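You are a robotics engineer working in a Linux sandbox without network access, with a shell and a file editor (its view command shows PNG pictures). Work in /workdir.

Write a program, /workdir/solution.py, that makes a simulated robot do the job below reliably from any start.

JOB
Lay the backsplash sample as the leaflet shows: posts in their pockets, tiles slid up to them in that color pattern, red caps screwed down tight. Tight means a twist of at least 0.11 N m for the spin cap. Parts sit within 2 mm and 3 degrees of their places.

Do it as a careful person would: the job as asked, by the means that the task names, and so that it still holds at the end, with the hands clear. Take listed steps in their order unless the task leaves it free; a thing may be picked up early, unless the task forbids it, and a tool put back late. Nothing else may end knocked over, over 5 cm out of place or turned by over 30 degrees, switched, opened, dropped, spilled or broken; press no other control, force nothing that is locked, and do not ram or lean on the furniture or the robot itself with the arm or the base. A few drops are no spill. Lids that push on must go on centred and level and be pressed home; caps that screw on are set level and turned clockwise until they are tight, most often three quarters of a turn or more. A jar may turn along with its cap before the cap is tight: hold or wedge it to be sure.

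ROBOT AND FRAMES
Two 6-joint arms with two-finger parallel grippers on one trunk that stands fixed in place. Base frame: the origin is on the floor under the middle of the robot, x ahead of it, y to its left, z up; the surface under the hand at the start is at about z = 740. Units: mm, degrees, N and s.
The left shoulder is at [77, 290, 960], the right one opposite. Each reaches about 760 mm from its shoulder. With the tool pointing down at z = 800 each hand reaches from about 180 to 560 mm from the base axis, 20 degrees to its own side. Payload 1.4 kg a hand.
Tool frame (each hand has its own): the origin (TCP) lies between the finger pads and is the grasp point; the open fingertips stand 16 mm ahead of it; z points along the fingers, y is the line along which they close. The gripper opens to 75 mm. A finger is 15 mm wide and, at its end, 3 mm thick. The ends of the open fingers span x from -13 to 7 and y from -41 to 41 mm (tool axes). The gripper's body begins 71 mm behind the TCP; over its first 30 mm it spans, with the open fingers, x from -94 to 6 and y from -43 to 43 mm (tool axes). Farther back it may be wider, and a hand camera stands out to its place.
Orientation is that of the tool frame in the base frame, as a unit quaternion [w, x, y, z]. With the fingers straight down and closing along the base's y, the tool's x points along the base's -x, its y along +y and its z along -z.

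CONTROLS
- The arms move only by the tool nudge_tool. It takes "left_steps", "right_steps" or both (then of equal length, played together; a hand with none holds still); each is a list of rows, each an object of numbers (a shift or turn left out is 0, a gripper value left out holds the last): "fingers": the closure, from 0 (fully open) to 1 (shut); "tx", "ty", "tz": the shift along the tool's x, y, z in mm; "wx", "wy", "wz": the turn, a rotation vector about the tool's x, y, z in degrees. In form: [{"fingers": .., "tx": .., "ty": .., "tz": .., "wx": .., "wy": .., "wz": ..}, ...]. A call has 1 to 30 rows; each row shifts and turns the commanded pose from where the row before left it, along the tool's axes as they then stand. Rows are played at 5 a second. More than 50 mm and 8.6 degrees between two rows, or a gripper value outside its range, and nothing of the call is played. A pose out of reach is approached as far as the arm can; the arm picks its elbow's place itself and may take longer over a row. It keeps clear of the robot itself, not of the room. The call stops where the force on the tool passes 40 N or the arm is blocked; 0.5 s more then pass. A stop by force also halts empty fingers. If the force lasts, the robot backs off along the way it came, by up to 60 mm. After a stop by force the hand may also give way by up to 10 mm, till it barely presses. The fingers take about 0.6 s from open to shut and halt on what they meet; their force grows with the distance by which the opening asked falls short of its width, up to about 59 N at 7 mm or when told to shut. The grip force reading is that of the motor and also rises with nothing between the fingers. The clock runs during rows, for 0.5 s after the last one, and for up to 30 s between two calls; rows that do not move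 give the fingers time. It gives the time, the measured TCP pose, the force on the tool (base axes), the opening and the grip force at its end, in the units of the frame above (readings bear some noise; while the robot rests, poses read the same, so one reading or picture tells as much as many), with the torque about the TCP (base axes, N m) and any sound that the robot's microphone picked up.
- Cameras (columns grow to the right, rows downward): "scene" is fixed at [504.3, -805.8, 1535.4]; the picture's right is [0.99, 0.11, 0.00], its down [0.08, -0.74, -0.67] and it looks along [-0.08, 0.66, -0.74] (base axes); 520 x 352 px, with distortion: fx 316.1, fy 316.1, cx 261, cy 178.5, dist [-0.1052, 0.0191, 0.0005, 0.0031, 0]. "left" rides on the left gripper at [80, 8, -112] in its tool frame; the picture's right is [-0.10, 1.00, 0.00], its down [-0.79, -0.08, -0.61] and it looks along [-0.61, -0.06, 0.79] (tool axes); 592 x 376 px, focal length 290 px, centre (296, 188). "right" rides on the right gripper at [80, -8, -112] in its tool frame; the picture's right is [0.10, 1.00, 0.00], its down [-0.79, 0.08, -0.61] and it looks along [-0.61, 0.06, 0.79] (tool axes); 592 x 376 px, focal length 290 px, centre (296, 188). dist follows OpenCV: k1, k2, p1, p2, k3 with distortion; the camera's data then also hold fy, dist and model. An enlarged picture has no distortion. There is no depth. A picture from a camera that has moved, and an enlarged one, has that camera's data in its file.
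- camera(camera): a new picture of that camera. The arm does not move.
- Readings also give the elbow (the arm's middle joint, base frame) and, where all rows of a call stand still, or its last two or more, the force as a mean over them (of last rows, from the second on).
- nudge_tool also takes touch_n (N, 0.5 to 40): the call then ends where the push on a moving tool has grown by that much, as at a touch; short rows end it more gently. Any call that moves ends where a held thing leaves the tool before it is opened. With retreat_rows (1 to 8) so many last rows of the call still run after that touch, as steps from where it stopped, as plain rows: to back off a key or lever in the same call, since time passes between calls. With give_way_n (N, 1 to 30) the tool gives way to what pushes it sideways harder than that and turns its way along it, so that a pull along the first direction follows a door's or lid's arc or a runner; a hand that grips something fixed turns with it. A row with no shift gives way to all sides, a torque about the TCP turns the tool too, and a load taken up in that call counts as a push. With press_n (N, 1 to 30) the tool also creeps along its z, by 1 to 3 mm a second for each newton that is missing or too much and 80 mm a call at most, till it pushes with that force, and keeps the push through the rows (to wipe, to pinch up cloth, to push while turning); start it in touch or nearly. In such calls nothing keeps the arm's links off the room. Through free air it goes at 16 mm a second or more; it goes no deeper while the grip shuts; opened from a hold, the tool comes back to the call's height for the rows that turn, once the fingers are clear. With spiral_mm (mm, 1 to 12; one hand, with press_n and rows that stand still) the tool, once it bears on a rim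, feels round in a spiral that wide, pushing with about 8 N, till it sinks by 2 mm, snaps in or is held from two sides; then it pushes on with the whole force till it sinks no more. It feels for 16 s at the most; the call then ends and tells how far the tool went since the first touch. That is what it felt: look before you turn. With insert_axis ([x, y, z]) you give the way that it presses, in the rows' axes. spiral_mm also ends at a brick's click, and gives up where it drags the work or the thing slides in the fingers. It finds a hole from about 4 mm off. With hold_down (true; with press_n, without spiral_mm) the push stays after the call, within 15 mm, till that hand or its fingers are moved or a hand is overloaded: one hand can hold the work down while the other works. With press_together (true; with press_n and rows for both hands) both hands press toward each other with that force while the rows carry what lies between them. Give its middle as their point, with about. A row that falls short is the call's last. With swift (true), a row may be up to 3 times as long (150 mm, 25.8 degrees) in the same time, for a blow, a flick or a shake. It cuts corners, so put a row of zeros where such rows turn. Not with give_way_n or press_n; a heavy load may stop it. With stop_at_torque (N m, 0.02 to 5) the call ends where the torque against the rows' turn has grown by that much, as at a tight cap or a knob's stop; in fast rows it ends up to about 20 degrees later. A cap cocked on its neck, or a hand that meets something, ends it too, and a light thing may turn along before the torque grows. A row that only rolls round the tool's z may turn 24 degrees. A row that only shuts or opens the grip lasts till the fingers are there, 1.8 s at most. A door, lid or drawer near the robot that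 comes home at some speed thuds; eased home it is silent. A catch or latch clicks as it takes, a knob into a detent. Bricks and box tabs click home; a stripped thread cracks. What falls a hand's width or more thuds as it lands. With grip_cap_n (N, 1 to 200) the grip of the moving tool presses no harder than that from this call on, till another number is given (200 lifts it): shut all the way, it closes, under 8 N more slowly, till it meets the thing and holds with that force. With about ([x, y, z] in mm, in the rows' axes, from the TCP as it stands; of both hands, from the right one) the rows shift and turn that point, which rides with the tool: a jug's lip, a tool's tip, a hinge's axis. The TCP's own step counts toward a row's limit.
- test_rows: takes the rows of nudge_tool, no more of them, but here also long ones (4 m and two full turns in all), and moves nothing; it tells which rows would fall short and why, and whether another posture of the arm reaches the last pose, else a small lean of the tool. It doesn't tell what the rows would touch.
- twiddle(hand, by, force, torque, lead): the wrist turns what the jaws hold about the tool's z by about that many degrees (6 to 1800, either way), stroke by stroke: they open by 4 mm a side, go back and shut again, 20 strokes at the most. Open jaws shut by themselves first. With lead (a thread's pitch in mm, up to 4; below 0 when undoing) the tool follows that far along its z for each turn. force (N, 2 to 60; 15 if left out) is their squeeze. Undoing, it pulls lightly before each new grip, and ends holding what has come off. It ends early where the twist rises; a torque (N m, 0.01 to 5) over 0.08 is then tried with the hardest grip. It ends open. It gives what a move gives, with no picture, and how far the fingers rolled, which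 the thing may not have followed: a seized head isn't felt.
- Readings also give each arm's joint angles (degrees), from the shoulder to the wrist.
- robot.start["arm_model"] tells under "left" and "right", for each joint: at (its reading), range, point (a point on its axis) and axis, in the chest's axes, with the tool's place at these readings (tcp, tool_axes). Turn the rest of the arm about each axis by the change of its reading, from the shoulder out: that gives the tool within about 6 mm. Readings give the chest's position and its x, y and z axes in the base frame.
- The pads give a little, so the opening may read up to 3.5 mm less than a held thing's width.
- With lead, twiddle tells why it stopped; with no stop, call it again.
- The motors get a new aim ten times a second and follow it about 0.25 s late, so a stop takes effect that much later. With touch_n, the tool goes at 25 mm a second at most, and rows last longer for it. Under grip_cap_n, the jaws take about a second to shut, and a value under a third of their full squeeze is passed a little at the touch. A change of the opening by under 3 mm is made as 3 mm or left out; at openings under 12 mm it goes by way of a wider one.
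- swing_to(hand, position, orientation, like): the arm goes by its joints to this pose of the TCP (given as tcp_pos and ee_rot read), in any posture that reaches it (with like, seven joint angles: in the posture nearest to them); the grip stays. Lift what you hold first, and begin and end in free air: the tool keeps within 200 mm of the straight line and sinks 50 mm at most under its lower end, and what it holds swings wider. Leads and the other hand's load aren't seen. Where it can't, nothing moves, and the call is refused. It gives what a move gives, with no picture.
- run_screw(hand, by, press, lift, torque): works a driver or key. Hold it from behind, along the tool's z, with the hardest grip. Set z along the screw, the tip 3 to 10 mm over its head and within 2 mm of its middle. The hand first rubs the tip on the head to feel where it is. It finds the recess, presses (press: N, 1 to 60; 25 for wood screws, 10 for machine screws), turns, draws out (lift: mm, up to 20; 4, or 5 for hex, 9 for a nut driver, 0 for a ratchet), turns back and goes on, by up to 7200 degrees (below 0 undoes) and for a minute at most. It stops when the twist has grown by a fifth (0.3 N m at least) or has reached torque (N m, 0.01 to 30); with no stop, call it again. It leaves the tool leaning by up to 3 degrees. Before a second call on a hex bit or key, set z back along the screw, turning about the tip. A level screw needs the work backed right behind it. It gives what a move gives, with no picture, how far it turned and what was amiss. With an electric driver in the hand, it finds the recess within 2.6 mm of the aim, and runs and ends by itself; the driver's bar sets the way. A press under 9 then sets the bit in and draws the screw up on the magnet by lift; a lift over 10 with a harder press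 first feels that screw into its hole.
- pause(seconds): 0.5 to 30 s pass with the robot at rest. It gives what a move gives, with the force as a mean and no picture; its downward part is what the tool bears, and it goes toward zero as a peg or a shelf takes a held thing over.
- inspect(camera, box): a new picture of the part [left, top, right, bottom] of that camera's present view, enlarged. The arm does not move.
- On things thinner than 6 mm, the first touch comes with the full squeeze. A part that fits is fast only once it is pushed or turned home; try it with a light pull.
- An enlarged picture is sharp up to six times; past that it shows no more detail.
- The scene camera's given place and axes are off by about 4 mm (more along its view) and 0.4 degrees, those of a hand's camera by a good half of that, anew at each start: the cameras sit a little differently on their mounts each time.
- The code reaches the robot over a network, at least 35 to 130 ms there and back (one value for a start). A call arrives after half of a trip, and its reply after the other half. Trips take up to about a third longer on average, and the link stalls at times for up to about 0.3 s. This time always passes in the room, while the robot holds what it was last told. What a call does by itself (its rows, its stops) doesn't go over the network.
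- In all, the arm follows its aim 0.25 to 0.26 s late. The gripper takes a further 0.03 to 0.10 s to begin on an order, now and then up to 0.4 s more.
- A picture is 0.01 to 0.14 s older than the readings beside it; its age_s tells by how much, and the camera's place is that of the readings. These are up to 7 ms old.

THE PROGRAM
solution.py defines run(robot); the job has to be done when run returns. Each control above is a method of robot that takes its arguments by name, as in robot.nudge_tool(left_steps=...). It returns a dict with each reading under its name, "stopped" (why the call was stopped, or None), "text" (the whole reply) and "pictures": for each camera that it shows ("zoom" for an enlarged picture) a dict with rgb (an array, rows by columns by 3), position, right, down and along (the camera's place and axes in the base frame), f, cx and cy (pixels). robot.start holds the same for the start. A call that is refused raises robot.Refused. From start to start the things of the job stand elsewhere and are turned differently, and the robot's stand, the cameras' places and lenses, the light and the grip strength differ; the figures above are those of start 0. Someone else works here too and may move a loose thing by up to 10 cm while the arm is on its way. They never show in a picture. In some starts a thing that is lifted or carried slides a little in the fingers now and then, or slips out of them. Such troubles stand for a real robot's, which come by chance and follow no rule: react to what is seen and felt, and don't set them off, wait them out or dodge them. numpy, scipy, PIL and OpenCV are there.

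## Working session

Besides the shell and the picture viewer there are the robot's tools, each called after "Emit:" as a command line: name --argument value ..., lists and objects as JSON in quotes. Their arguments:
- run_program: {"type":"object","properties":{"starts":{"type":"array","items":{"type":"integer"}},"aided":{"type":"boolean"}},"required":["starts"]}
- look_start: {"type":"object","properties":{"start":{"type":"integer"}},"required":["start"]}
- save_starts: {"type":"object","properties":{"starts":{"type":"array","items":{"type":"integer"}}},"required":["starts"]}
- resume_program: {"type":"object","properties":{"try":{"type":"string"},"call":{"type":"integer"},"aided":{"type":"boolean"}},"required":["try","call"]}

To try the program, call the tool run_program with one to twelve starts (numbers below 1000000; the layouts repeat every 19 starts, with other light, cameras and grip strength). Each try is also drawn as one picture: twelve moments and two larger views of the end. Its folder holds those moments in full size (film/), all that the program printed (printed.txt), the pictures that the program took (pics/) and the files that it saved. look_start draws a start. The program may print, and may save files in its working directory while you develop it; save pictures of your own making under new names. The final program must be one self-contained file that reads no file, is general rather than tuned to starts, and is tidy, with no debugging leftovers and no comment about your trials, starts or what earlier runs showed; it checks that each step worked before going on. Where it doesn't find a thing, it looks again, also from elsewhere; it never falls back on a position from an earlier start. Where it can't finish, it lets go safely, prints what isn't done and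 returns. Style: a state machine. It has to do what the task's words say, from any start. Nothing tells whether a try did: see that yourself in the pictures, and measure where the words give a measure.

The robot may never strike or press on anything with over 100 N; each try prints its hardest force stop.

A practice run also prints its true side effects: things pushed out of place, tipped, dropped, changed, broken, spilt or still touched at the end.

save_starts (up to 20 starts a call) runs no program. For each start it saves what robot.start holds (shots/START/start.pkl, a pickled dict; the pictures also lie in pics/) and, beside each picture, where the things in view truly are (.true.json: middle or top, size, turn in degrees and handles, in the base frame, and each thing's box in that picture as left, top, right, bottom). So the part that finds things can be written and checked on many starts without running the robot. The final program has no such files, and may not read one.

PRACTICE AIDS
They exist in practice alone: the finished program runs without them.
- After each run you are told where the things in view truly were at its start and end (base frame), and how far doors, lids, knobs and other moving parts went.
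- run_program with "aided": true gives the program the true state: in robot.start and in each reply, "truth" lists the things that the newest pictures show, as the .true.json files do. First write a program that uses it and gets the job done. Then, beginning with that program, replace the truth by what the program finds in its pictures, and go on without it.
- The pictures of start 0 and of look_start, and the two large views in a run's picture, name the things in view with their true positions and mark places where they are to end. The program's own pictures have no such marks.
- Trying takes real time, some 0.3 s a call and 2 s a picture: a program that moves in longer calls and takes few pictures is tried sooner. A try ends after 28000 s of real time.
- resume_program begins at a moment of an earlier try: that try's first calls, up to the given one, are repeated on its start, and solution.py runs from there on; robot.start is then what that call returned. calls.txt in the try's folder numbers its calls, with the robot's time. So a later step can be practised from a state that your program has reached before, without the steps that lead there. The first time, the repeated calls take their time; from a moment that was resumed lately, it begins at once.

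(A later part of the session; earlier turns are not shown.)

Emit:
run_program --starts '[213,214,215,216,217,218,219,220,221,222,223,224]'

```text
start 213: the program ran to its end; ended at 955 s after 645 calls; force stops 0; side effects: none; picture: runs/043_start213/film.png
truly, at the start (base frame, mm): tile backer board middle [534.0, -80.0, 749.0], turned -80.0 degrees; green long tile middle [610.0, -395.0, 758.0], turned -90.0 degrees; white long tile middle [609.0, 243.0, 758.0], turned -99.0 degrees; green long tile middle [530.0, 256.0, 758.0], turned -99.0 degrees; white half tile middle [530.0, -395.0, 758.0], turned -90.0 degrees; blue half tile middle [450.0, -395.0, 758.0], turned -90.0 degrees; leveling post middle [402.0, 181.0, 762.0], turned 149.0 degrees; leveling post middle [501.0, -491.0, 762.0], turned 49.0 degrees; spin cap middle [334.0, 198.0, 759.0], turned -14.0 degrees; spin cap middle [333.0, -479.0, 758.0], turned 137.0 degrees; right tile board middle [495.0, -395.0, 747.0], turned -90.0 degrees; left tile board middle [496.0, 261.0, 747.0], turned -99.0 degrees
truly, at the end (base frame, mm): tile backer board middle [534.0, -80.0, 749.0], turned -80.0 degrees; green long tile middle [508.0, -84.0, 758.0], turned 100.0 degrees; white long tile middle [573.0, -150.0, 758.0], turned -81.0 degrees; green long tile middle [547.0, 0.0, 758.0], turned 100.0 degrees; white half tile middle [489.0, 29.0, 758.0], turned 100.0 degrees; blue half tile middle [527.0, -197.0, 758.0], turned 100.0 degrees; spin cap middle [522.0, -5.0, 776.0], turned -99.0 degrees; spin cap middle [547.0, -155.0, 776.0], turned 131.0 degrees; right tile board middle [495.0, -395.0, 747.0], turned -90.0 degrees; left tile board middle [496.0, 261.0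, 747.0], turned -99.0 degrees
The left post is in place.
The right post is in place.
The rear left green long tile is in place.
The rear right white long tile is in place.
The front right blue half tile is in place.
The front left white half tile is in place.
The front middle green long tile is in place.
The right cap is in place.
The left cap is in place.
The sample is laid and both caps are tight.

start 214: the program ran to its end; ended at 859 s after 568 calls; force stops 0; side effects: none; picture: runs/043_start214/film.png
truly, at the start (base frame, mm): tile backer board middle [402.0, -184.0, 749.0], turned 89.0 degrees; green long tile middle [507.0, -482.0, 758.0], turned -88.0 degrees; white long tile middle [489.0, 165.0, 758.0], turned -89.0 degrees; green long tile middle [409.0, 163.0, 758.0], turned -89.0 degrees; white half tile middle [427.0, -485.0, 758.0], turned -88.0 degrees; blue half tile middle [347.0, -488.0, 758.0], turned -88.0 degrees; leveling post middle [293.0, 198.0, 764.0], turned -110.0 degrees; leveling post middle [276.0, -530.0, 764.0], turned -88.0 degrees; spin cap middle [337.0, 121.0, 760.0], turned 116.0 degrees; spin cap middle [420.0, -558.0, 760.0], turned -94.0 degrees; left tile board middle [374.0, 163.0, 747.0], turned -89.0 degrees; right tile board middle [392.0, -486.0, 747.0], turned -88.0 degrees
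truly, at the end (base frame, mm): tile backer board middle [403.0, -184.0, 749.0], turned 89.0 degrees; green long tile middle [430.0, -184.0, 758.0], turned 90.0 degrees; white long tile middle [377.0, -108.0, 758.0], turned -91.0 degrees; green long tile middle [375.0, -260.0, 758.0], turned -91.0 degrees; white half tile middle [428.0, -299.0, 758.0], turned 89.0 degrees; blue half tile middle [431.0, -70.0, 758.0], turned 90.0 degrees; leveling post middle [404.0, -108.0, 768.0], turned -93.0 degrees; spin cap middle [402.0, -261.0, 776.0], turned -120.0 degrees; spin cap middle [404.0, -108.0, 776.0], turned 76.0 degrees; right tile board middle [392.0, -486.0, 747.0], turned -88.0 degrees; cold handle middle [494.0, 650.0, 787.0], turned -90.0 degrees; left tile board middle [374.0, 163.0, 747.0], turned -89.0 degrees; knurled bonnet nut middle [500.0, 733.0, 766.0], turned -90.0 degrees; bearing ring middle [590.0, 650.0, 760.0], turned -90.0 degrees; diverter board middle [600.0, 685.0, 748.0], turned -90.0 degrees
The right post is in place.
The left post is in place.
The rear left green long tile is in place.
The rear right white long tile is in place.
The front right blue half tile is in place.
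The front left white half tile is in place.
The front middle green long tile is in place.
The left cap is in place.
The right cap is in place.
The sample is laid and both caps are tight.

start 215: the program ran to its end; ended at 822 s after 543 calls; force stops 0; side effects: none; picture: runs/043_start215/film.png
truly, at the start (base frame, mm): tile backer board middle [377.0, -16.0, 749.0], turned -106.0 degrees; green long tile middle [515.0, -352.0, 758.0], turned -94.0 degrees; white long tile middle [529.0, 348.0, 758.0], turned -85.0 degrees; green long tile middle [449.0, 340.0, 758.0], turned -85.0 degrees; white half tile middle [436.0, -346.0, 758.0], turned -94.0 degrees; blue half tile middle [356.0, -340.0, 758.0], turned -94.0 degrees; leveling post middle [351.0, 361.0, 764.0], turned 141.0 degrees; leveling post middle [443.0, -424.0, 764.0], turned 76.0 degrees; spin cap middle [376.0, 261.0, 760.0], turned 67.0 degrees; spin cap middle [456.0, -267.0, 760.0], turned 111.0 degrees; right tile board middle [401.0, -344.0, 747.0], turned -94.0 degrees; left tile board middle [414.0, 337.0, 747.0], turned -85.0 degrees
truly, at the end (base frame, mm): tile backer board middle [377.0, -16.0, 749.0], turned -106.0 degrees; green long tile middle [352.0, -9.0, 758.0], turned 74.0 degrees; white long tile middle [382.0, -97.0, 758.0], turned -106.0 degrees; green long tile middle [424.0, 50.0, 758.0], turned -106.0 degrees; white half tile middle [383.0, 102.0, 758.0], turned 74.0 degrees; blue half tile middle [321.0, -120.0, 758.0], turned -105.0 degrees; leveling post middle [398.0, 58.0, 768.0], turned 72.0 degrees; leveling post middle [357.0, -90.0, 768.0], turned -108.0 degrees; spin cap middle [398.0, 58.0, 776.0], turned -118.0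 degrees; spin cap middle [357.0, -90.0, 776.0], turned 42.0 degrees; right tile board middle [401.0, -344.0, 747.0], turned -94.0 degrees; left tile board middle [414.0, 337.0, 747.0], turned -85.0 degrees; cold handle middle [494.0, 800.0, 787.0], turned -90.0 degrees
The left post is in place.
The right post is in place.
The rear left green long tile is in place.
The rear right white long tile is in place.
The front right blue half tile is in place.
The front left white half tile is in place.
The front middle green long tile is in place.
The left cap is in place.
The right cap is in place.
The sample is laid and both caps are tight.

start 216: the program ran to its end; ended at 947 s after 641 calls; force stops 0; side effects: none; picture: runs/043_start216/film.png
truly, at the start (base frame, mm): tile backer board middle [500.0, -162.0, 749.0], turned -101.0 degrees; green long tile middle [573.0, -498.0, 758.0], turned -89.0 degrees; white long tile middle [555.0, 151.0, 758.0], turned -97.0 degrees; green long tile middle [475.0, 162.0, 758.0], turned -97.0 degrees; white half tile middle [493.0, -499.0, 758.0], turned -89.0 degrees; blue half tile middle [413.0, -500.0, 758.0], turned -89.0 degrees; leveling post middle [329.0, 251.0, 764.0], turned -177.0 degrees; leveling post middle [283.0, -566.0, 758.0], turned 83.0 degrees; spin cap middle [414.0, 215.0, 760.0], turned 6.0 degrees; spin cap middle [324.0, -418.0, 760.0], turned 39.0 degrees; right tile board middle [458.0, -499.0, 747.0], turned -89.0 degrees; cold handle middle [544.0, 650.0, 787.0], turned -90.0 degrees; left tile board middle [441.0, 166.0, 747.0], turned -97.0 degrees
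truly, at the end (base frame, mm): tile backer board middle [501.0, -162.0, 749.0], turned -101.0 degrees; green long tile middle [475.0, -157.0, 758.0], turned -101.0 degrees; white long tile middle [512.0, -242.0, 758.0], turned -101.0 degrees; green long tile middle [542.0, -92.0, 758.0], turned -101.0 degrees; white half tile middle [497.0, -44.0, 758.0], turned 78.0 degrees; blue half tile middle [453.0, -269.0, 758.0], turned 79.0 degrees; leveling post middle [486.0, -237.0, 768.0], turned -103.0 degrees; leveling post middle [516.0, -87.0, 768.0], turned -103.0 degrees; spin cap middle [486.0, -237.0, 776.0], turned -1.0 degrees; spin cap middle [516.0, -87.0, 776.0], turned 98.0 degrees; right tile board middle [458.0, -499.0, 747.0], turned -89.0 degrees; cold handle middle [544.0, 650.0, 787.0], turned -90.0 degrees; left tile board middle [441.0, 166.0, 747.0], turned -97.0 degrees; knurled bonnet nut middle [550.0, 733.0, 766.0], turned -90.0 degrees
The left post is in place.
The right post is in place.
The rear left green long tile is in place.
The rear right white long tile is in place.
The front right blue half tile is in place.
The front left white half tile is in place.
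The front middle green long tile is in place.
The left cap is in place.
The right cap is in place.
The sample is laid and both caps are tight.

start 217: the program ran to its end; ended at 929 s after 624 calls; force stops 0; side effects: none; picture: runs/043_start217/film.png
truly, at the start (base frame, mm): tile backer board middle [470.0, -111.0, 749.0], turned 103.0 degrees; green long tile middle [647.0, -446.0, 758.0], turned -88.0 degrees; white long tile middle [606.0, 233.0, 758.0], turned -87.0 degrees; green long tile middle [526.0, 228.0, 758.0], turned -87.0 degrees; white half tile middle [567.0, -449.0, 758.0], turned -88.0 degrees; blue half tile middle [487.0, -453.0, 758.0], turned -88.0 degrees; leveling post middle [436.0, 213.0, 764.0], turned 175.0 degrees; leveling post middle [377.0, -524.0, 762.0], turned 24.0 degrees; spin cap middle [346.0, 198.0, 760.0], turned -176.0 degrees; spin cap middle [371.0, -377.0, 759.0], turned -110.0 degrees; left tile board middle [491.0, 226.0, 747.0], turned -87.0 degrees; right tile board middle [532.0, -451.0, 747.0], turned -88.0 degrees
truly, at the end (base frame, mm): tile backer board middle [470.0, -111.0, 749.0], turned 103.0 degrees; green long tile middle [497.0, -105.0, 758.0], turned 102.0 degrees; white long tile middle [428.0, -42.0, 758.0], turned -77.0 degrees; green long tile middle [461.0, -192.0, 758.0], turned -78.0 degrees; white half tile middle [521.0, -218.0, 758.0], turned 103.0 degrees; blue half tile middle [472.0, 6.0, 758.0], turned -77.0 degrees; leveling post middle [453.0, -36.0, 768.0], turned -78.0 degrees; leveling post middle [487.0, -186.0, 768.0], turned 100.0 degrees; spin cap middle [453.0, -36.0, 776.0], turned -174.0 degrees; spin cap middle [487.0, -186.0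, 776.0], turned 54.0 degrees; right tile board middle [532.0, -451.0, 747.0], turned -88.0 degrees; left tile board middle [491.0, 226.0, 747.0], turned -87.0 degrees; cold handle middle [594.0, 700.0, 787.0], turned -90.0 degrees
The left post is in place.
The right post is in place.
The rear left green long tile is in place.
The rear right white long tile is in place.
The front right blue half tile is in place.
The front left white half tile is in place.
The front middle green long tile is in place.
The right cap is in place.
The left cap is in place.
The sample is laid and both caps are tight.

start 218: the program ran to its end; ended at 1029 s after 739 calls; force stops 0; side effects: none; picture: runs/043_start218/film.png
truly, at the start (base frame, mm): tile backer board middle [540.0, -12.0, 749.0], turned -84.0 degrees; green long tile middle [632.0, -314.0, 758.0], turned -69.0 degrees; white long tile middle [616.0, 318.0, 758.0], turned -85.0 degrees; green long tile middle [536.0, 311.0, 758.0], turned -85.0 degrees; white half tile middle [557.0, -343.0, 758.0], turned -69.0 degrees; blue half tile middle [482.0, -371.0, 758.0], turned -69.0 degrees; leveling post middle [415.0, 397.0, 762.0], turned -172.0 degrees; leveling post middle [523.0, -253.0, 762.0], turned -120.0 degrees; spin cap middle [338.0, 301.0, 758.0], turned 74.0 degrees; spin cap middle [568.0, -420.0, 760.0], turned -146.0 degrees; right tile board middle [525.0, -355.0, 747.0], turned -69.0 degrees; left tile board middle [501.0, 308.0, 747.0], turned -85.0 degrees
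truly, at the end (base frame, mm): tile backer board middle [540.0, -12.0, 749.0], turned -84.0 degrees; green long tile middle [514.0, -14.0, 758.0], turned 96.0 degrees; white long tile middle [574.0, -85.0, 758.0], turned 95.0 degrees; green long tile middle [559.0, 67.0, 758.0], turned -84.0 degrees; white half tile middle [502.0, 100.0, 758.0], turned 96.0 degrees; blue half tile middle [524.0, -128.0, 758.0], turned 96.0 degrees; leveling post middle [548.0, -87.0, 768.0], turned -85.0 degrees; spin cap middle [533.0, 64.0, 776.0], turned 77.0 degrees; spin cap middle [548.0, -87.0, 776.0], turned -128.0 degrees; left tile board middle [504.0, 308.0, 747.0], turned -85.0 degrees; right tile board middle [525.0, -355.0, 747.0], turned -69.0 degrees
The left post is in place.
The right post is in place.
The rear left green long tile is in place.
The rear right white long tile is in place.
The front right blue half tile is in place.
The front left white half tile is in place.
The front middle green long tile is in place.
The left cap is in place.
The right cap is in place.
The sample is laid and both caps are tight.

start 219: the program ran to its end; ended at 570 s after 422 calls; force stops 0; side effects: none; picture: runs/043_start219/film.png
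truly, at the start (base frame, mm): tile backer board middle [545.0, -120.0, 749.0], turned 91.0 degrees; green long tile middle [600.0, -473.0, 758.0], turned -98.0 degrees; white long tile middle [653.0, 188.0, 758.0], turned -92.0 degrees; green long tile middle [573.0, 191.0, 758.0], turned -92.0 degrees; white half tile middle [521.0, -462.0, 758.0], turned -98.0 degrees; blue half tile middle [441.0, -452.0, 758.0], turned -98.0 degrees; leveling post middle [442.0, 277.0, 764.0], turned 15.0 degrees; leveling post middle [354.0, -421.0, 764.0], turned 127.0 degrees; spin cap middle [506.0, 271.0, 760.0], turned 156.0 degrees; spin cap middle [457.0, -537.0, 760.0], turned -176.0 degrees; right tile board middle [486.0, -458.0, 747.0], turned -98.0 degrees
truly, at the end (base frame, mm): tile backer board middle [545.0, -120.0, 749.0], turned 91.0 degrees; green long tile middle [571.0, -119.0, 758.0], turned 91.0 degrees; white long tile middle [518.0, -44.0, 758.0], turned -89.0 degrees; green long tile middle [521.0, -197.0, 758.0], turned -89.0 degrees; white half tile middle [574.0, -234.0, 758.0], turned -89.0 degrees; blue half tile middle [588.0, -7.0, 760.0], turned 91.0 degrees; leveling post middle [544.0, -44.0, 768.0], turned -89.0 degrees; leveling post middle [547.0, -197.0, 768.0], turned -89.0 degrees; spin cap middle [505.0, 271.0, 760.0], turned 156.0 degrees; spin cap middle [457.0, -537.0, 760.0], turned -176.0 degrees; right tile board middle [486.0, -458.0, 747.0], turned -98.0 degrees; left tile board middle [538.0, 193.0, 747.0], turned -92.0 degrees
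The left post is in place.
The right post does not sit as it should.
The right post is in place.
The rear left green long tile is in place.
The rear right white long tile is in place.
The front right blue half tile does not sit as it should.
The front left white half tile is in place.
The front middle green long tile is in place.
Setback in PLAN: there is no way to bring a blue half tile to its place.
Setback in PLAN: there is no way to bring a blue half tile to its place.
Setback in PLAN: there is no way to bring a blue half tile to its place.
Setback in PLAN: there is no way to bring a blue half tile to its place.
Setback in PLAN: there is no way to bring a blue half tile to its place.
Setback in PLAN: there is no way to bring a blue half tile to its place.
Not done: front right blue half tile, left cap, right cap.

start 220: the program ran to its end; ended at 874 s after 587 calls; force stops 0; side effects: none; picture: runs/043_start220/film.png
truly, at the start (base frame, mm): tile backer board middle [405.0, -248.0, 749.0], turned -90.0 degrees; green long tile middle [510.0, -555.0, 758.0], turned -89.0 degrees; white long tile middle [459.0, 166.0, 758.0], turned -96.0 degrees; green long tile middle [380.0, 174.0, 758.0], turned -96.0 degrees; white half tile middle [430.0, -556.0, 758.0], turned -89.0 degrees; blue half tile middle [350.0, -557.0, 758.0], turned -89.0 degrees; leveling post middle [290.0, 91.0, 762.0], turned -95.0 degrees; leveling post middle [364.0, -638.0, 764.0], turned 21.0 degrees; spin cap middle [311.0, 202.0, 760.0], turned -79.0 degrees; spin cap middle [237.0, -476.0, 759.0], turned -33.0 degrees; left tile board middle [345.0, 178.0, 747.0], turned -96.0 degrees; right tile board middle [395.0, -557.0, 747.0], turned -89.0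 degrees
truly, at the end (base frame, mm): tile backer board middle [405.0, -248.0, 749.0], turned -90.0 degrees; green long tile middle [378.0, -248.0, 758.0], turned 91.0 degrees; white long tile middle [432.0, -325.0, 758.0], turned -90.0 degrees; green long tile middle [431.0, -172.0, 758.0], turned -90.0 degrees; white half tile middle [378.0, -133.0, 758.0], turned 89.0 degrees; blue half tile middle [378.0, -363.0, 758.0], turned -90.0 degrees; leveling post middle [404.0, -172.0, 768.0], turned 88.0 degrees; leveling post middle [404.0, -324.0, 768.0], turned -91.0 degrees; spin cap middle [404.0, -324.0, 776.0], turned 161.0 degrees; spin cap middle [404.0, -172.0, 776.0], turned -42.0 degrees; right tile board middle [395.0, -557.0, 747.0], turned -89.0 degrees; cold handle middle [444.0, 600.0, 787.0], turned -90.0 degrees; left tile board middle [345.0, 178.0, 747.0], turned -96.0 degrees; bearing ring middle [540.0, 600.0, 760.0], turned -90.0 degrees; diverter board middle [550.0, 635.0, 748.0], turned -90.0 degrees; cold cartridge middle [570.0, 683.0, 775.0], turned -90.0 degrees
The left post is in place.
The right post is in place.
The rear left green long tile does not sit as it should.
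The rear left green long tile is in place.
The rear right white long tile is in place.
The front right blue half tile is in place.
The front left white half tile is in place.
Setback in PUT: the right arm was stopped: stopped in row 6 (right hand): the held thing left the tool; the commanded pose is now the measured one.
The green long tile has left the hand.
The front middle green long tile is in place.
The left cap is in place.
The right cap is in place.
The sample is laid and both caps are tight.

start 221: the program ran to its end; ended at 830 s after 542 calls; force stops 0; side effects: none; picture: runs/043_start221/film.png
truly, at the start (base frame, mm): tile backer board middle [363.0, -48.0, 749.0], turned -99.0 degrees; green long tile middle [474.0, -441.0, 758.0], turned -76.0 degrees; white long tile middle [459.0, 294.0, 758.0], turned -85.0 degrees; green long tile middle [379.0, 287.0, 758.0], turned -85.0 degrees; white half tile middle [396.0, -460.0, 758.0], turned -76.0 degrees; blue half tile middle [318.0, -480.0, 758.0], turned -76.0 degrees; leveling post middle [270.0, 337.0, 764.0], turned -16.0 degrees; leveling post middle [327.0, -377.0, 762.0], turned 157.0 degrees; spin cap middle [237.0, 257.0, 760.0], turned -79.0 degrees; spin cap middle [239.0, -483.0, 760.0], turned 157.0 degrees; right tile board middle [362.0, -469.0, 747.0], turned -76.0 degrees; left tile board middle [344.0, 284.0, 747.0], turned -85.0 degrees
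truly, at the end (base frame, mm): tile backer board middle [363.0, -48.0, 749.0], turned -99.0 degrees; green long tile middle [337.0, -43.0, 758.0], turned 81.0 degrees; white long tile middle [376.0, -128.0, 758.0], turned -100.0 degrees; green long tile middle [402.0, 23.0, 758.0], turned -100.0 degrees; white half tile middle [355.0, 70.0, 758.0], turned 80.0 degrees; blue half tile middle [318.0, -157.0, 758.0], turned 81.0 degrees; leveling post middle [376.0, 28.0, 768.0], turned -101.0 degrees; leveling post middle [351.0, -123.0, 768.0], turned -101.0 degrees; spin cap middle [376.0, 28.0, 776.0], turned 117.0 degrees; spin cap middle [351.0, -123.0, 776.0], turned 53.0 degrees; right tile board middle [362.0, -469.0, 747.0], turned -76.0 degrees; left tile board middle [344.0, 284.0, 747.0], turned -85.0 degrees; teal crew t-shirt middle [672.0, 363.0, 784.0], its own corners (two of the hem, then the upper outer ends) [[578.0, 355.0, 743.0], [682.0, 382.0, 742.0], [591.0, 234.0, 752.0], [603.0, 423.0, 741.0]], the middle of its top edge [782.0, 331.0, 744.0], 12% lying open; bearing ring middle [540.0, 750.0, 760.0], turned -90.0 degrees; knurled bonnet nut middle [450.0, 833.0, 766.0], turned -90.0 degrees
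The left post is in place.
The right post is in place.
The rear left green long tile is in place.
The rear right white long tile is in place.
The front right blue half tile is in place.
The front left white half tile is in place.
The front middle green long tile is in place.
The left cap is in place.
The right cap is in place.
The sample is laid and both caps are tight.

start 222: the program ran to its end; ended at 867 s after 588 calls; force stops 0; side effects: none; picture: runs/043_start222/film.png
truly, at the start (base frame, mm): tile backer board middle [462.0, -225.0, 749.0], turned -94.0 degrees; green long tile middle [545.0, -527.0, 758.0], turned -87.0 degrees; white long tile middle [564.0, 113.0, 758.0], turned -84.0 degrees; green long tile middle [484.0, 106.0, 758.0], turned -84.0 degrees; white half tile middle [465.0, -531.0, 758.0], turned -87.0 degrees; blue half tile middle [385.0, -536.0, 758.0], turned -87.0 degrees; leveling post middle [325.0, 169.0, 764.0], turned 119.0 degrees; leveling post middle [481.0, -631.0, 761.0], turned 85.0 degrees; spin cap middle [312.0, 67.0, 760.0], turned 95.0 degrees; spin cap middle [345.0, -617.0, 760.0], turned -29.0 degrees; left tile board middle [450.0, 102.0, 747.0], turned -84.0 degrees; right tile board middle [430.0, -534.0, 747.0], turned -87.0 degrees
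truly, at the end (base frame, mm): tile backer board middle [462.0, -225.0, 749.0], turned -94.0 degrees; green long tile middle [436.0, -223.0, 758.0], turned 86.0 degrees; white long tile middle [483.0, -304.0, 758.0], turned -95.0 degrees; green long tile middle [495.0, -151.0, 758.0], turned -94.0 degrees; blue half tile middle [427.0, -337.0, 758.0], turned -95.0 degrees; leveling post middle [468.0, -149.0, 768.0], turned 84.0 degrees; spin cap middle [468.0, -149.0, 776.0], turned -20.0 degrees; spin cap middle [457.0, -301.0, 776.0], turned 21.0 degrees; right tile board middle [430.0, -534.0, 747.0], turned -87.0 degrees; cold handle middle [544.0, 600.0, 787.0], turned -90.0 degrees; bearing ring middle [640.0, 600.0, 760.0], turned -90.0 degrees; left tile board middle [450.0, 102.0, 747.0], turned -84.0 degrees
The left post is in place.
The right post is in place.
The rear left green long tile is in place.
The rear right white long tile is in place.
The front right blue half tile is in place.
The front left white half tile is in place.
The front middle green long tile is in place.
The left cap is in place.
The right cap is in place.
The sample is laid and both caps are tight.

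start 223: the program ran to its end; ended at 872 s after 598 calls; force stops 0; side effects: none; picture: runs/043_start223/film.png
truly, at the start (base frame, mm): tile backer board middle [374.0, -35.0, 749.0], turned 93.0 degrees; green long tile middle [507.0, -343.0, 758.0], turned -85.0 degrees; white long tile middle [517.0, 295.0, 758.0], turned -120.0 degrees; green long tile middle [447.0, 335.0, 758.0], turned -120.0 degrees; white half tile middle [427.0, -349.0, 758.0], turned -85.0 degrees; blue half tile middle [347.0, -355.0, 758.0], turned -85.0 degrees; leveling post middle [367.0, 338.0, 764.0], turned -16.0 degrees; leveling post middle [232.0, -427.0, 761.0], turned -168.0 degrees; spin cap middle [314.0, 380.0, 760.0], turned -173.0 degrees; spin cap middle [360.0, -436.0, 760.0], turned -36.0 degrees; right tile board middle [392.0, -352.0, 747.0], turned -85.0 degrees; left tile board middle [417.0, 352.0, 747.0], turned -120.0 degrees; teal crew t-shirt middle [722.0, 413.0, 784.0], its own corners (two of the hem, then the upper outer ends) [[628.0, 405.0, 743.0], [732.0, 432.0, 742.0], [641.0, 284.0, 752.0], [653.0, 472.0, 741.0]], the middle of its top edge [832.0, 381.0, 744.0], 12% lying open
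truly, at the end (base frame, mm): tile backer board middle [374.0, -35.0, 749.0], turned 93.0 degrees; green long tile middle [401.0, -33.0, 758.0], turned 93.0 degrees; white long tile middle [343.0, 40.0, 758.0], turned 94.0 degrees; green long tile middle [352.0, -112.0, 758.0], turned 93.0 degrees; white half tile middle [407.0, -147.0, 758.0], turned 93.0 degrees; blue half tile middle [394.0, 81.0, 758.0], turned 94.0 degrees; leveling post middle [370.0, 42.0, 768.0], turned -89.0 degrees; leveling post middle [379.0, -111.0, 768.0], turned 91.0 degrees; spin cap middle [370.0, 42.0, 776.0], turned 133.0 degrees; spin cap middle [379.0, -111.0, 776.0], turned -8.0 degrees; right tile board middle [392.0, -352.0, 747.0], turned -85.0 degrees; left tile board middle [417.0, 352.0, 747.0], turned -120.0 degrees; cold handle middle [494.0, 800.0, 787.0], turned -90.0 degrees
The left post is in place.
The right post does not sit as it should.
The right post is in place.
The rear left green long tile is in place.
The rear right white long tile is in place.
The front right blue half tile is in place.
The front left white half tile is in place.
The front middle green long tile is in place.
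The right cap is in place.
The left cap is in place.
The sample is laid and both caps are tight.

start 224: the program ran to its end; ended at 819 s after 557 calls; force stops 0; side effects: none; picture: runs/043_start224/film.png
truly, at the start (base frame, mm): tile backer board middle [448.0, -131.0, 749.0], turned 8.0 degrees; green long tile middle [572.0, -535.0, 758.0], turned -90.0 degrees; white long tile middle [565.0, 195.0, 758.0], turned -73.0 degrees; green long tile middle [488.0, 172.0, 758.0], turned -73.0 degrees; white half tile middle [492.0, -535.0, 758.0], turned -90.0 degrees; blue half tile middle [412.0, -534.0, 758.0], turned -90.0 degrees; leveling post middle [362.0, 220.0, 764.0], turned 153.0 degrees; leveling post middle [353.0, -432.0, 761.0], turned -2.0 degrees; spin cap middle [443.0, 63.0, 759.0], turned -158.0 degrees; spin cap middle [344.0, -594.0, 760.0], turned -34.0 degrees; right tile board middle [457.0, -535.0, 747.0], turned -90.0 degrees; left tile board middle [455.0, 161.0, 747.0], turned -73.0 degrees
truly, at the end (base frame, mm): tile backer board middle [448.0, -131.0, 749.0], turned 8.0 degrees; green long tile middle [451.0, -157.0, 758.0], turned 8.0 degrees; white long tile middle [521.0, -94.0, 758.0], turned 8.0 degrees; green long tile middle [369.0, -115.0, 758.0], turned 7.0 degrees; white half tile middle [338.0, -172.0, 758.0], turned 8.0 degrees; blue half tile middle [566.0, -141.0, 758.0], turned 8.0 degrees; leveling post middle [373.0, -141.0, 768.0], turned 6.0 degrees; leveling post middle [524.0, -120.0, 768.0], turned 6.0 degrees; spin cap middle [524.0, -120.0, 776.0], turned 144.0 degrees; spin cap middle [373.0, -141.0, 776.0], turned 87.0 degrees; right tile board middle [457.0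, -535.0, 747.0], turned -90.0 degrees; left tile board middle [455.0, 161.0, 747.0], turned -73.0 degrees
The right post is in place.
The left post is in place.
The rear left green long tile is in place.
The rear right white long tile is in place.
The front right blue half tile is in place.
The front left white half tile is in place.
The front middle green long tile is in place.
The right cap is in place.
The left cap is in place.
The sample is laid and both caps are tight.
```

```bash
cd /workdir; cat tmp/err2.py; ls runs/043_start219 runs/043_start219/pics | head -30; cat runs/043_start219/printed.txt | head -40
```

```text
# stdin rows: start | board x y yaw | G x y yaw | W .. | G | w | b | P .. | C x y
import sys,numpy as np
H={'G':[(-76.4,26.4),(0,-26.4)],'W':[(76.4,26.4)],'w':[(-114.6,-26.4)],'b':[(114.6,-26.4)],'P':[(-76.4,0),(76.4,0)],'C':[(-76.4,0),(76.4,0)]}
for line in sys.stdin:
    s,b,*it=[x.split() for x in line.split('|')];b=np.float64(b);a=np.radians(b[2]);R=np.array([[np.cos(a),np.sin(a)],[-np.sin(a),np.cos(a)]]);out=[];worst=0
    for k,*v in it:
        v=np.float64(v);p=R@(v[:2]-b[:2]);e=min((p-h for h in H[k]),key=np.linalg.norm);worst=max(worst,np.linalg.norm(e))
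        out.append('%s %.1f%s'%(k,np.linalg.norm(e),'' if k=='C' else '/%d'%((v[2]-b[2]+90)%180-90)))
    print(s[0],'worst %.1f'%worst,' '.join(out))
runs/043_start219:
calls.txt
film
film.png
pics
printed.txt
solution.py

runs/043_start219/pics:
000_left.json
000_left.png
000_right.json
000_right.png
000_scene.json
000_scene.png
003_left.json
003_left.png
007_left.json
007_left.png
010_left.json
010_left.png
016_right.json
016_right.png
020_right.json
020_right.png
023_right.json
023_right.png
027_right.json
027_right.png
029_zoom.json
The left post is in place.
The right post does not sit as it should.
The right post is in place.
The rear left green long tile is in place.
The rear right white long tile is in place.
The front right blue half tile does not sit as it should.
The front left white half tile is in place.
The front middle green long tile is in place.
Setback in PLAN: there is no way to bring a blue half tile to its place.
Setback in PLAN: there is no way to bring a blue half tile to its place.
Setback in PLAN: there is no way to bring a blue half tile to its place.
Setback in PLAN: there is no way to bring a blue half tile to its place.
Setback in PLAN: there is no way to bring a blue half tile to its place.
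Setback in PLAN: there is no way to bring a blue half tile to its place.
Not done: front right blue half tile, left cap, right cap.
```

View /workdir/runs/043_start219/film.png

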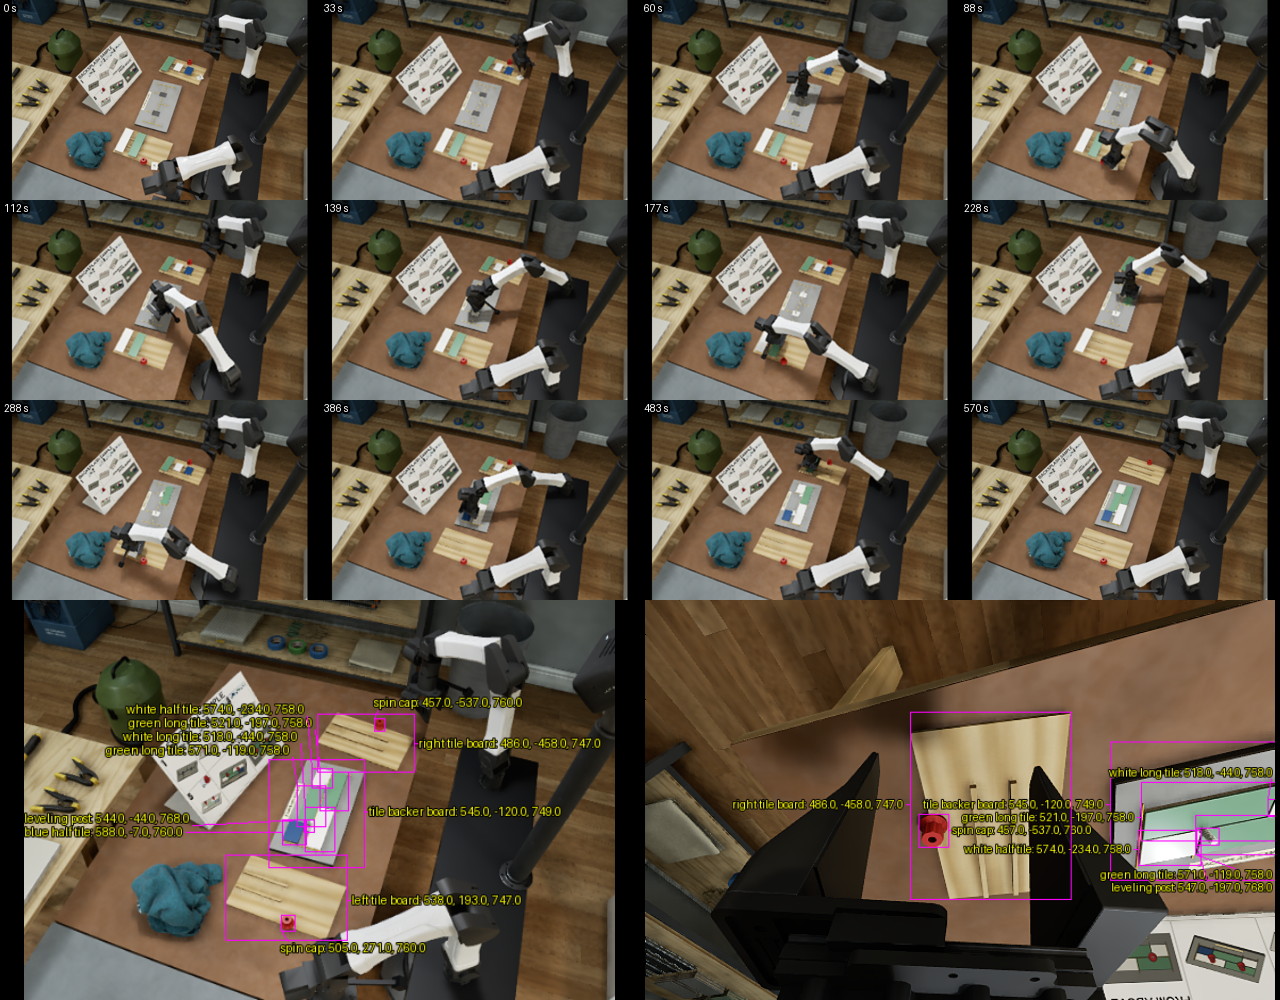

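```bash
cd /workdir; python3 tmp/err2.py <<'E'
213|534 -80 -80|G 508 -84 100|W 573 -150 -81|G 547 0 100|w 489 29 100|b 527 -197 100|C 522 -5|C 547 -155
214|403 -184 89|G 430 -184 90|W 377 -108 -91|G 375 -260 -91|w 428 -299 89|b 431 -70 90|P 404 -108 -93|C 402 -261|C 404 -108
215|377 -16 -106|G 352 -9 74|W 382 -97 -106|G 424 50 -106|w 383 102 74|b 321 -120 -105|P 398 58 72|P 357 -90 -108|C 398 58|C 357 -90
216|501 -162 -101|G 475 -157 -101|W 512 -242 -101|G 542 -92 -101|w 497 -44 78|b 453 -269 79|P 486 -237 -103|P 516 -87 -103|C 486 -237|C 516 -87
217|470 -111 103|G 497 -105 102|W 428 -42 -77|G 461 -192 -78|w 521 -218 103|b 472 6 -77|P 453 -36 -78|P 487 -186 100|C 453 -36|C 487 -186
218|540 -12 -84|G 514 -14 96|W 574 -85 95|G 559 67 -84|w 502 100 96|b 524 -128 96|P 548 -87 -85|C 533 64|C 548 -87
219|545 -120 91|G 571 -119 91|W 518 -44 -89|G 521 -197 -89|w 574 -234 -89|b 588 -7 91|P 544 -44 -89|P 547 -197 -89
220|405 -248 -90|G 378 -248 91|W 432 -325 -90|G 431 -172 -90|w 378 -133 89|b 378 -363 -90|P 404 -172 88|P 404 -324 -91|C 404 -324|C 404 -172
221|363 -48 -99|G 337 -43 81|W 376 -128 -100|G 402 23 -100|w 355 70 80|b 318 -157 81|P 376 28 -101|P 351 -123 -101|C 376 28|C 351 -123
222|462 -225 -94|G 436 -223 86|W 483 -304 -95|G 495 -151 -94|b 427 -337 -95|P 468 -149 84|C 468 -149|C 457 -301
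223|374 -35 93|G 401 -33 93|W 343 40 94|G 352 -112 93|w 407 -147 93|b 394 81 94|P 370 42 -89|P 379 -111 91|C 370 42|C 379 -111
224|448 -131 8|G 451 -157 8|W 521 -94 8|G 369 -115 7|w 338 -172 8|b 566 -141 8|P 373 -141 6|P 524 -120 6|C 524 -120|C 373 -141
E
cut -c1-200 runs/043_start219/calls.txt | sed -n 280,425p
```

```text
213 worst 1.3 G 0.6/0 W 0.7/-1 G 0.3/0 w 1.2/0 b 1.0/0 C 1.3 C 0.4
214 worst 1.3 G 0.8/1 W 1.3/0 G 0.3/0 w 0.6/0 b 0.4/1 P 0.5/-2 C 0.7 C 0.5
215 worst 1.5 G 0.5/0 W 0.7/0 G 0.6/0 w 0.6/0 b 1.5/1 P 0.6/-2 P 1.2/-2 C 0.6 C 1.2
216 worst 0.5 G 0.1/0 W 0.3/0 G 0.5/0 w 0.5/-1 b 0.5/0 P 0.4/-2 P 0.4/-2 C 0.4 C 0.4
217 worst 2.1 G 1.3/-1 W 1.0/0 G 0.8/-1 w 1.4/0 b 2.1/0 P 0.6/-1 P 0.6/-3 C 0.6 C 0.6
218 worst 1.9 G 0.8/0 W 0.3/-1 G 0.8/0 w 0.8/0 b 1.9/0 P 1.0/-1 C 1.0 C 1.0
219 worst 18.7 G 0.7/0 W 0.7/0 G 1.1/0 w 0.6/0 b 18.7/0 P 0.5/0 P 0.9/0
220 worst 1.1 G 0.6/1 W 0.8/0 G 0.6/0 w 0.7/-1 b 0.7/0 P 1.1/-2 P 1.1/-1 C 1.1 C 1.1
221 worst 1.2 G 0.9/0 W 1.2/-1 G 1.0/-1 w 0.7/-1 b 1.0/0 P 1.2/-2 P 0.5/-2 C 1.2 C 0.5
222 worst 1.4 G 0.4/0 W 0.9/-1 G 1.4/0 b 0.8/-1 P 0.7/-2 C 0.7 C 0.4
223 worst 1.2 G 0.9/0 W 0.6/1 G 0.8/0 w 1.2/0 b 0.4/1 P 0.7/-2 P 1.0/-2 C 0.7 C 1.0
224 worst 1.1 G 0.7/0 W 1.0/0 G 0.6/-1 w 1.1/0 b 0.9/0 P 0.9/-2 P 0.5/-2 C 0.5 C 0.9
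280 374.2 s camera
281 375.2 s nudge_tool
282 376.2 s nudge_tool
283 377.1 s nudge_tool
284 378.1 s nudge_tool
285 378.2 s inspect
286 378.3 s camera
287 383.5 s nudge_tool
288 384.4 s nudge_tool
289 385.6 s nudge_tool
290 387.0 s nudge_tool
291 391.4 s nudge_tool
292 392.2 s swing_to
293 392.2 s camera
294 392.4 s inspect
295 400.0 s nudge_tool
296 400.8 s swing_to
297 400.9 s camera
298 402.4 s nudge_tool
299 402.5 s inspect
300 403.9 s nudge_tool
301 405.9 s nudge_tool
302 409.5 s nudge_tool
303 410.3 s swing_to
304 410.3 s inspect
305 410.4 s camera
306 411.9 s nudge_tool
307 412.8 s nudge_tool
308 413.8 s nudge_tool
309 413.9 s inspect
310 413.9 s camera
311 414.9 s nudge_tool
312 415.9 s nudge_tool
313 416.9 s nudge_tool
314 417.8 s nudge_tool
315 417.9 s inspect
316 418.0 s camera
317 419.0 s nudge_tool
318 419.1 s inspect
319 419.1 s camera
320 424.2 s nudge_tool
321 425.1 s nudge_tool
322 426.1 s nudge_tool
323 427.4 s nudge_tool
324 431.7 s nudge_tool
325 432.4 s swing_to
326 432.5 s camera
327 432.6 s inspect
328 437.2 s nudge_tool
329 438.0 s swing_to
330 438.1 s camera
331 439.1 s nudge_tool
332 440.0 s nudge_tool
333 441.2 s nudge_tool
334 442.2 s nudge_tool
335 443.1 s nudge_tool
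336 445.5 s nudge_tool
337 446.7 s nudge_tool
338 448.0 s nudge_tool
339 450.7 s nudge_tool
340 451.4 s swing_to
341 451.5 s camera
342 451.6 s inspect
343 457.8 s nudge_tool
344 458.6 s swing_to
345 458.6 s camera
346 463.0 s nudge_tool
347 463.8 s swing_to
348 463.8 s inspect
349 464.8 s nudge_tool
350 466.0 s nudge_tool
351 467.0 s nudge_tool
352 469.7 s nudge_tool
353 470.9 s nudge_tool
354 472.3 s nudge_tool
355 481.0 s nudge_tool
356 481.8 s swing_to
357 481.8 s camera
358 483.4 s nudge_tool
359 484.4 s nudge_tool
360 485.3 s nudge_tool
361 485.4 s inspect
362 487.0 s nudge_tool
363 488.0 s nudge_tool
364 489.9 s nudge_tool
365 496.5 s nudge_tool
366 498.1 s nudge_tool
367 498.9 s swing_to
368 499.1 s inspect
369 499.2 s camera
370 500.4 s nudge_tool
371 501.6 s nudge_tool
372 501.6 s inspect
373 501.7 s camera
374 505.9 s nudge_tool
375 506.9 s nudge_tool
376 507.9 s nudge_tool
377 509.2 s nudge_tool
378 513.3 s nudge_tool
379 514.0 s swing_to
380 514.1 s camera
381 514.2 s inspect
382 518.9 s nudge_tool
383 519.6 s swing_to
384 519.7 s camera
385 520.7 s nudge_tool
386 522.1 s nudge_tool
387 523.0 s nudge_tool
388 524.0 s nudge_tool
389 526.2 s nudge_tool
390 527.4 s nudge_tool
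391 528.7 s nudge_tool
392 531.8 s nudge_tool
393 532.5 s swing_to
394 532.6 s camera
395 532.7 s inspect
396 534.7 s nudge_tool
397 535.7 s nudge_tool
398 536.6 s nudge_tool
399 538.0 s nudge_tool
400 542.2 s nudge_tool
401 543.0 s swing_to
402 546.5 s nudge_tool
403 547.3 s swing_to
404 547.3 s camera
405 549.4 s nudge_tool
406 550.9 s nudge_tool
407 551.7 s swing_to
408 551.8 s camera
409 553.8 s nudge_tool
410 555.3 s nudge_tool
411 556.1 s swing_to
412 556.2 s camera
413 558.2 s nudge_tool
414 559.8 s nudge_tool
415 560.5 s swing_to
416 560.6 s camera
417 562.6 s nudge_tool
418 564.2 s nudge_tool
419 565.0 s swing_to
420 565.0 s camera
421 569.2 s nudge_tool
422 569.9 s swing_to
```

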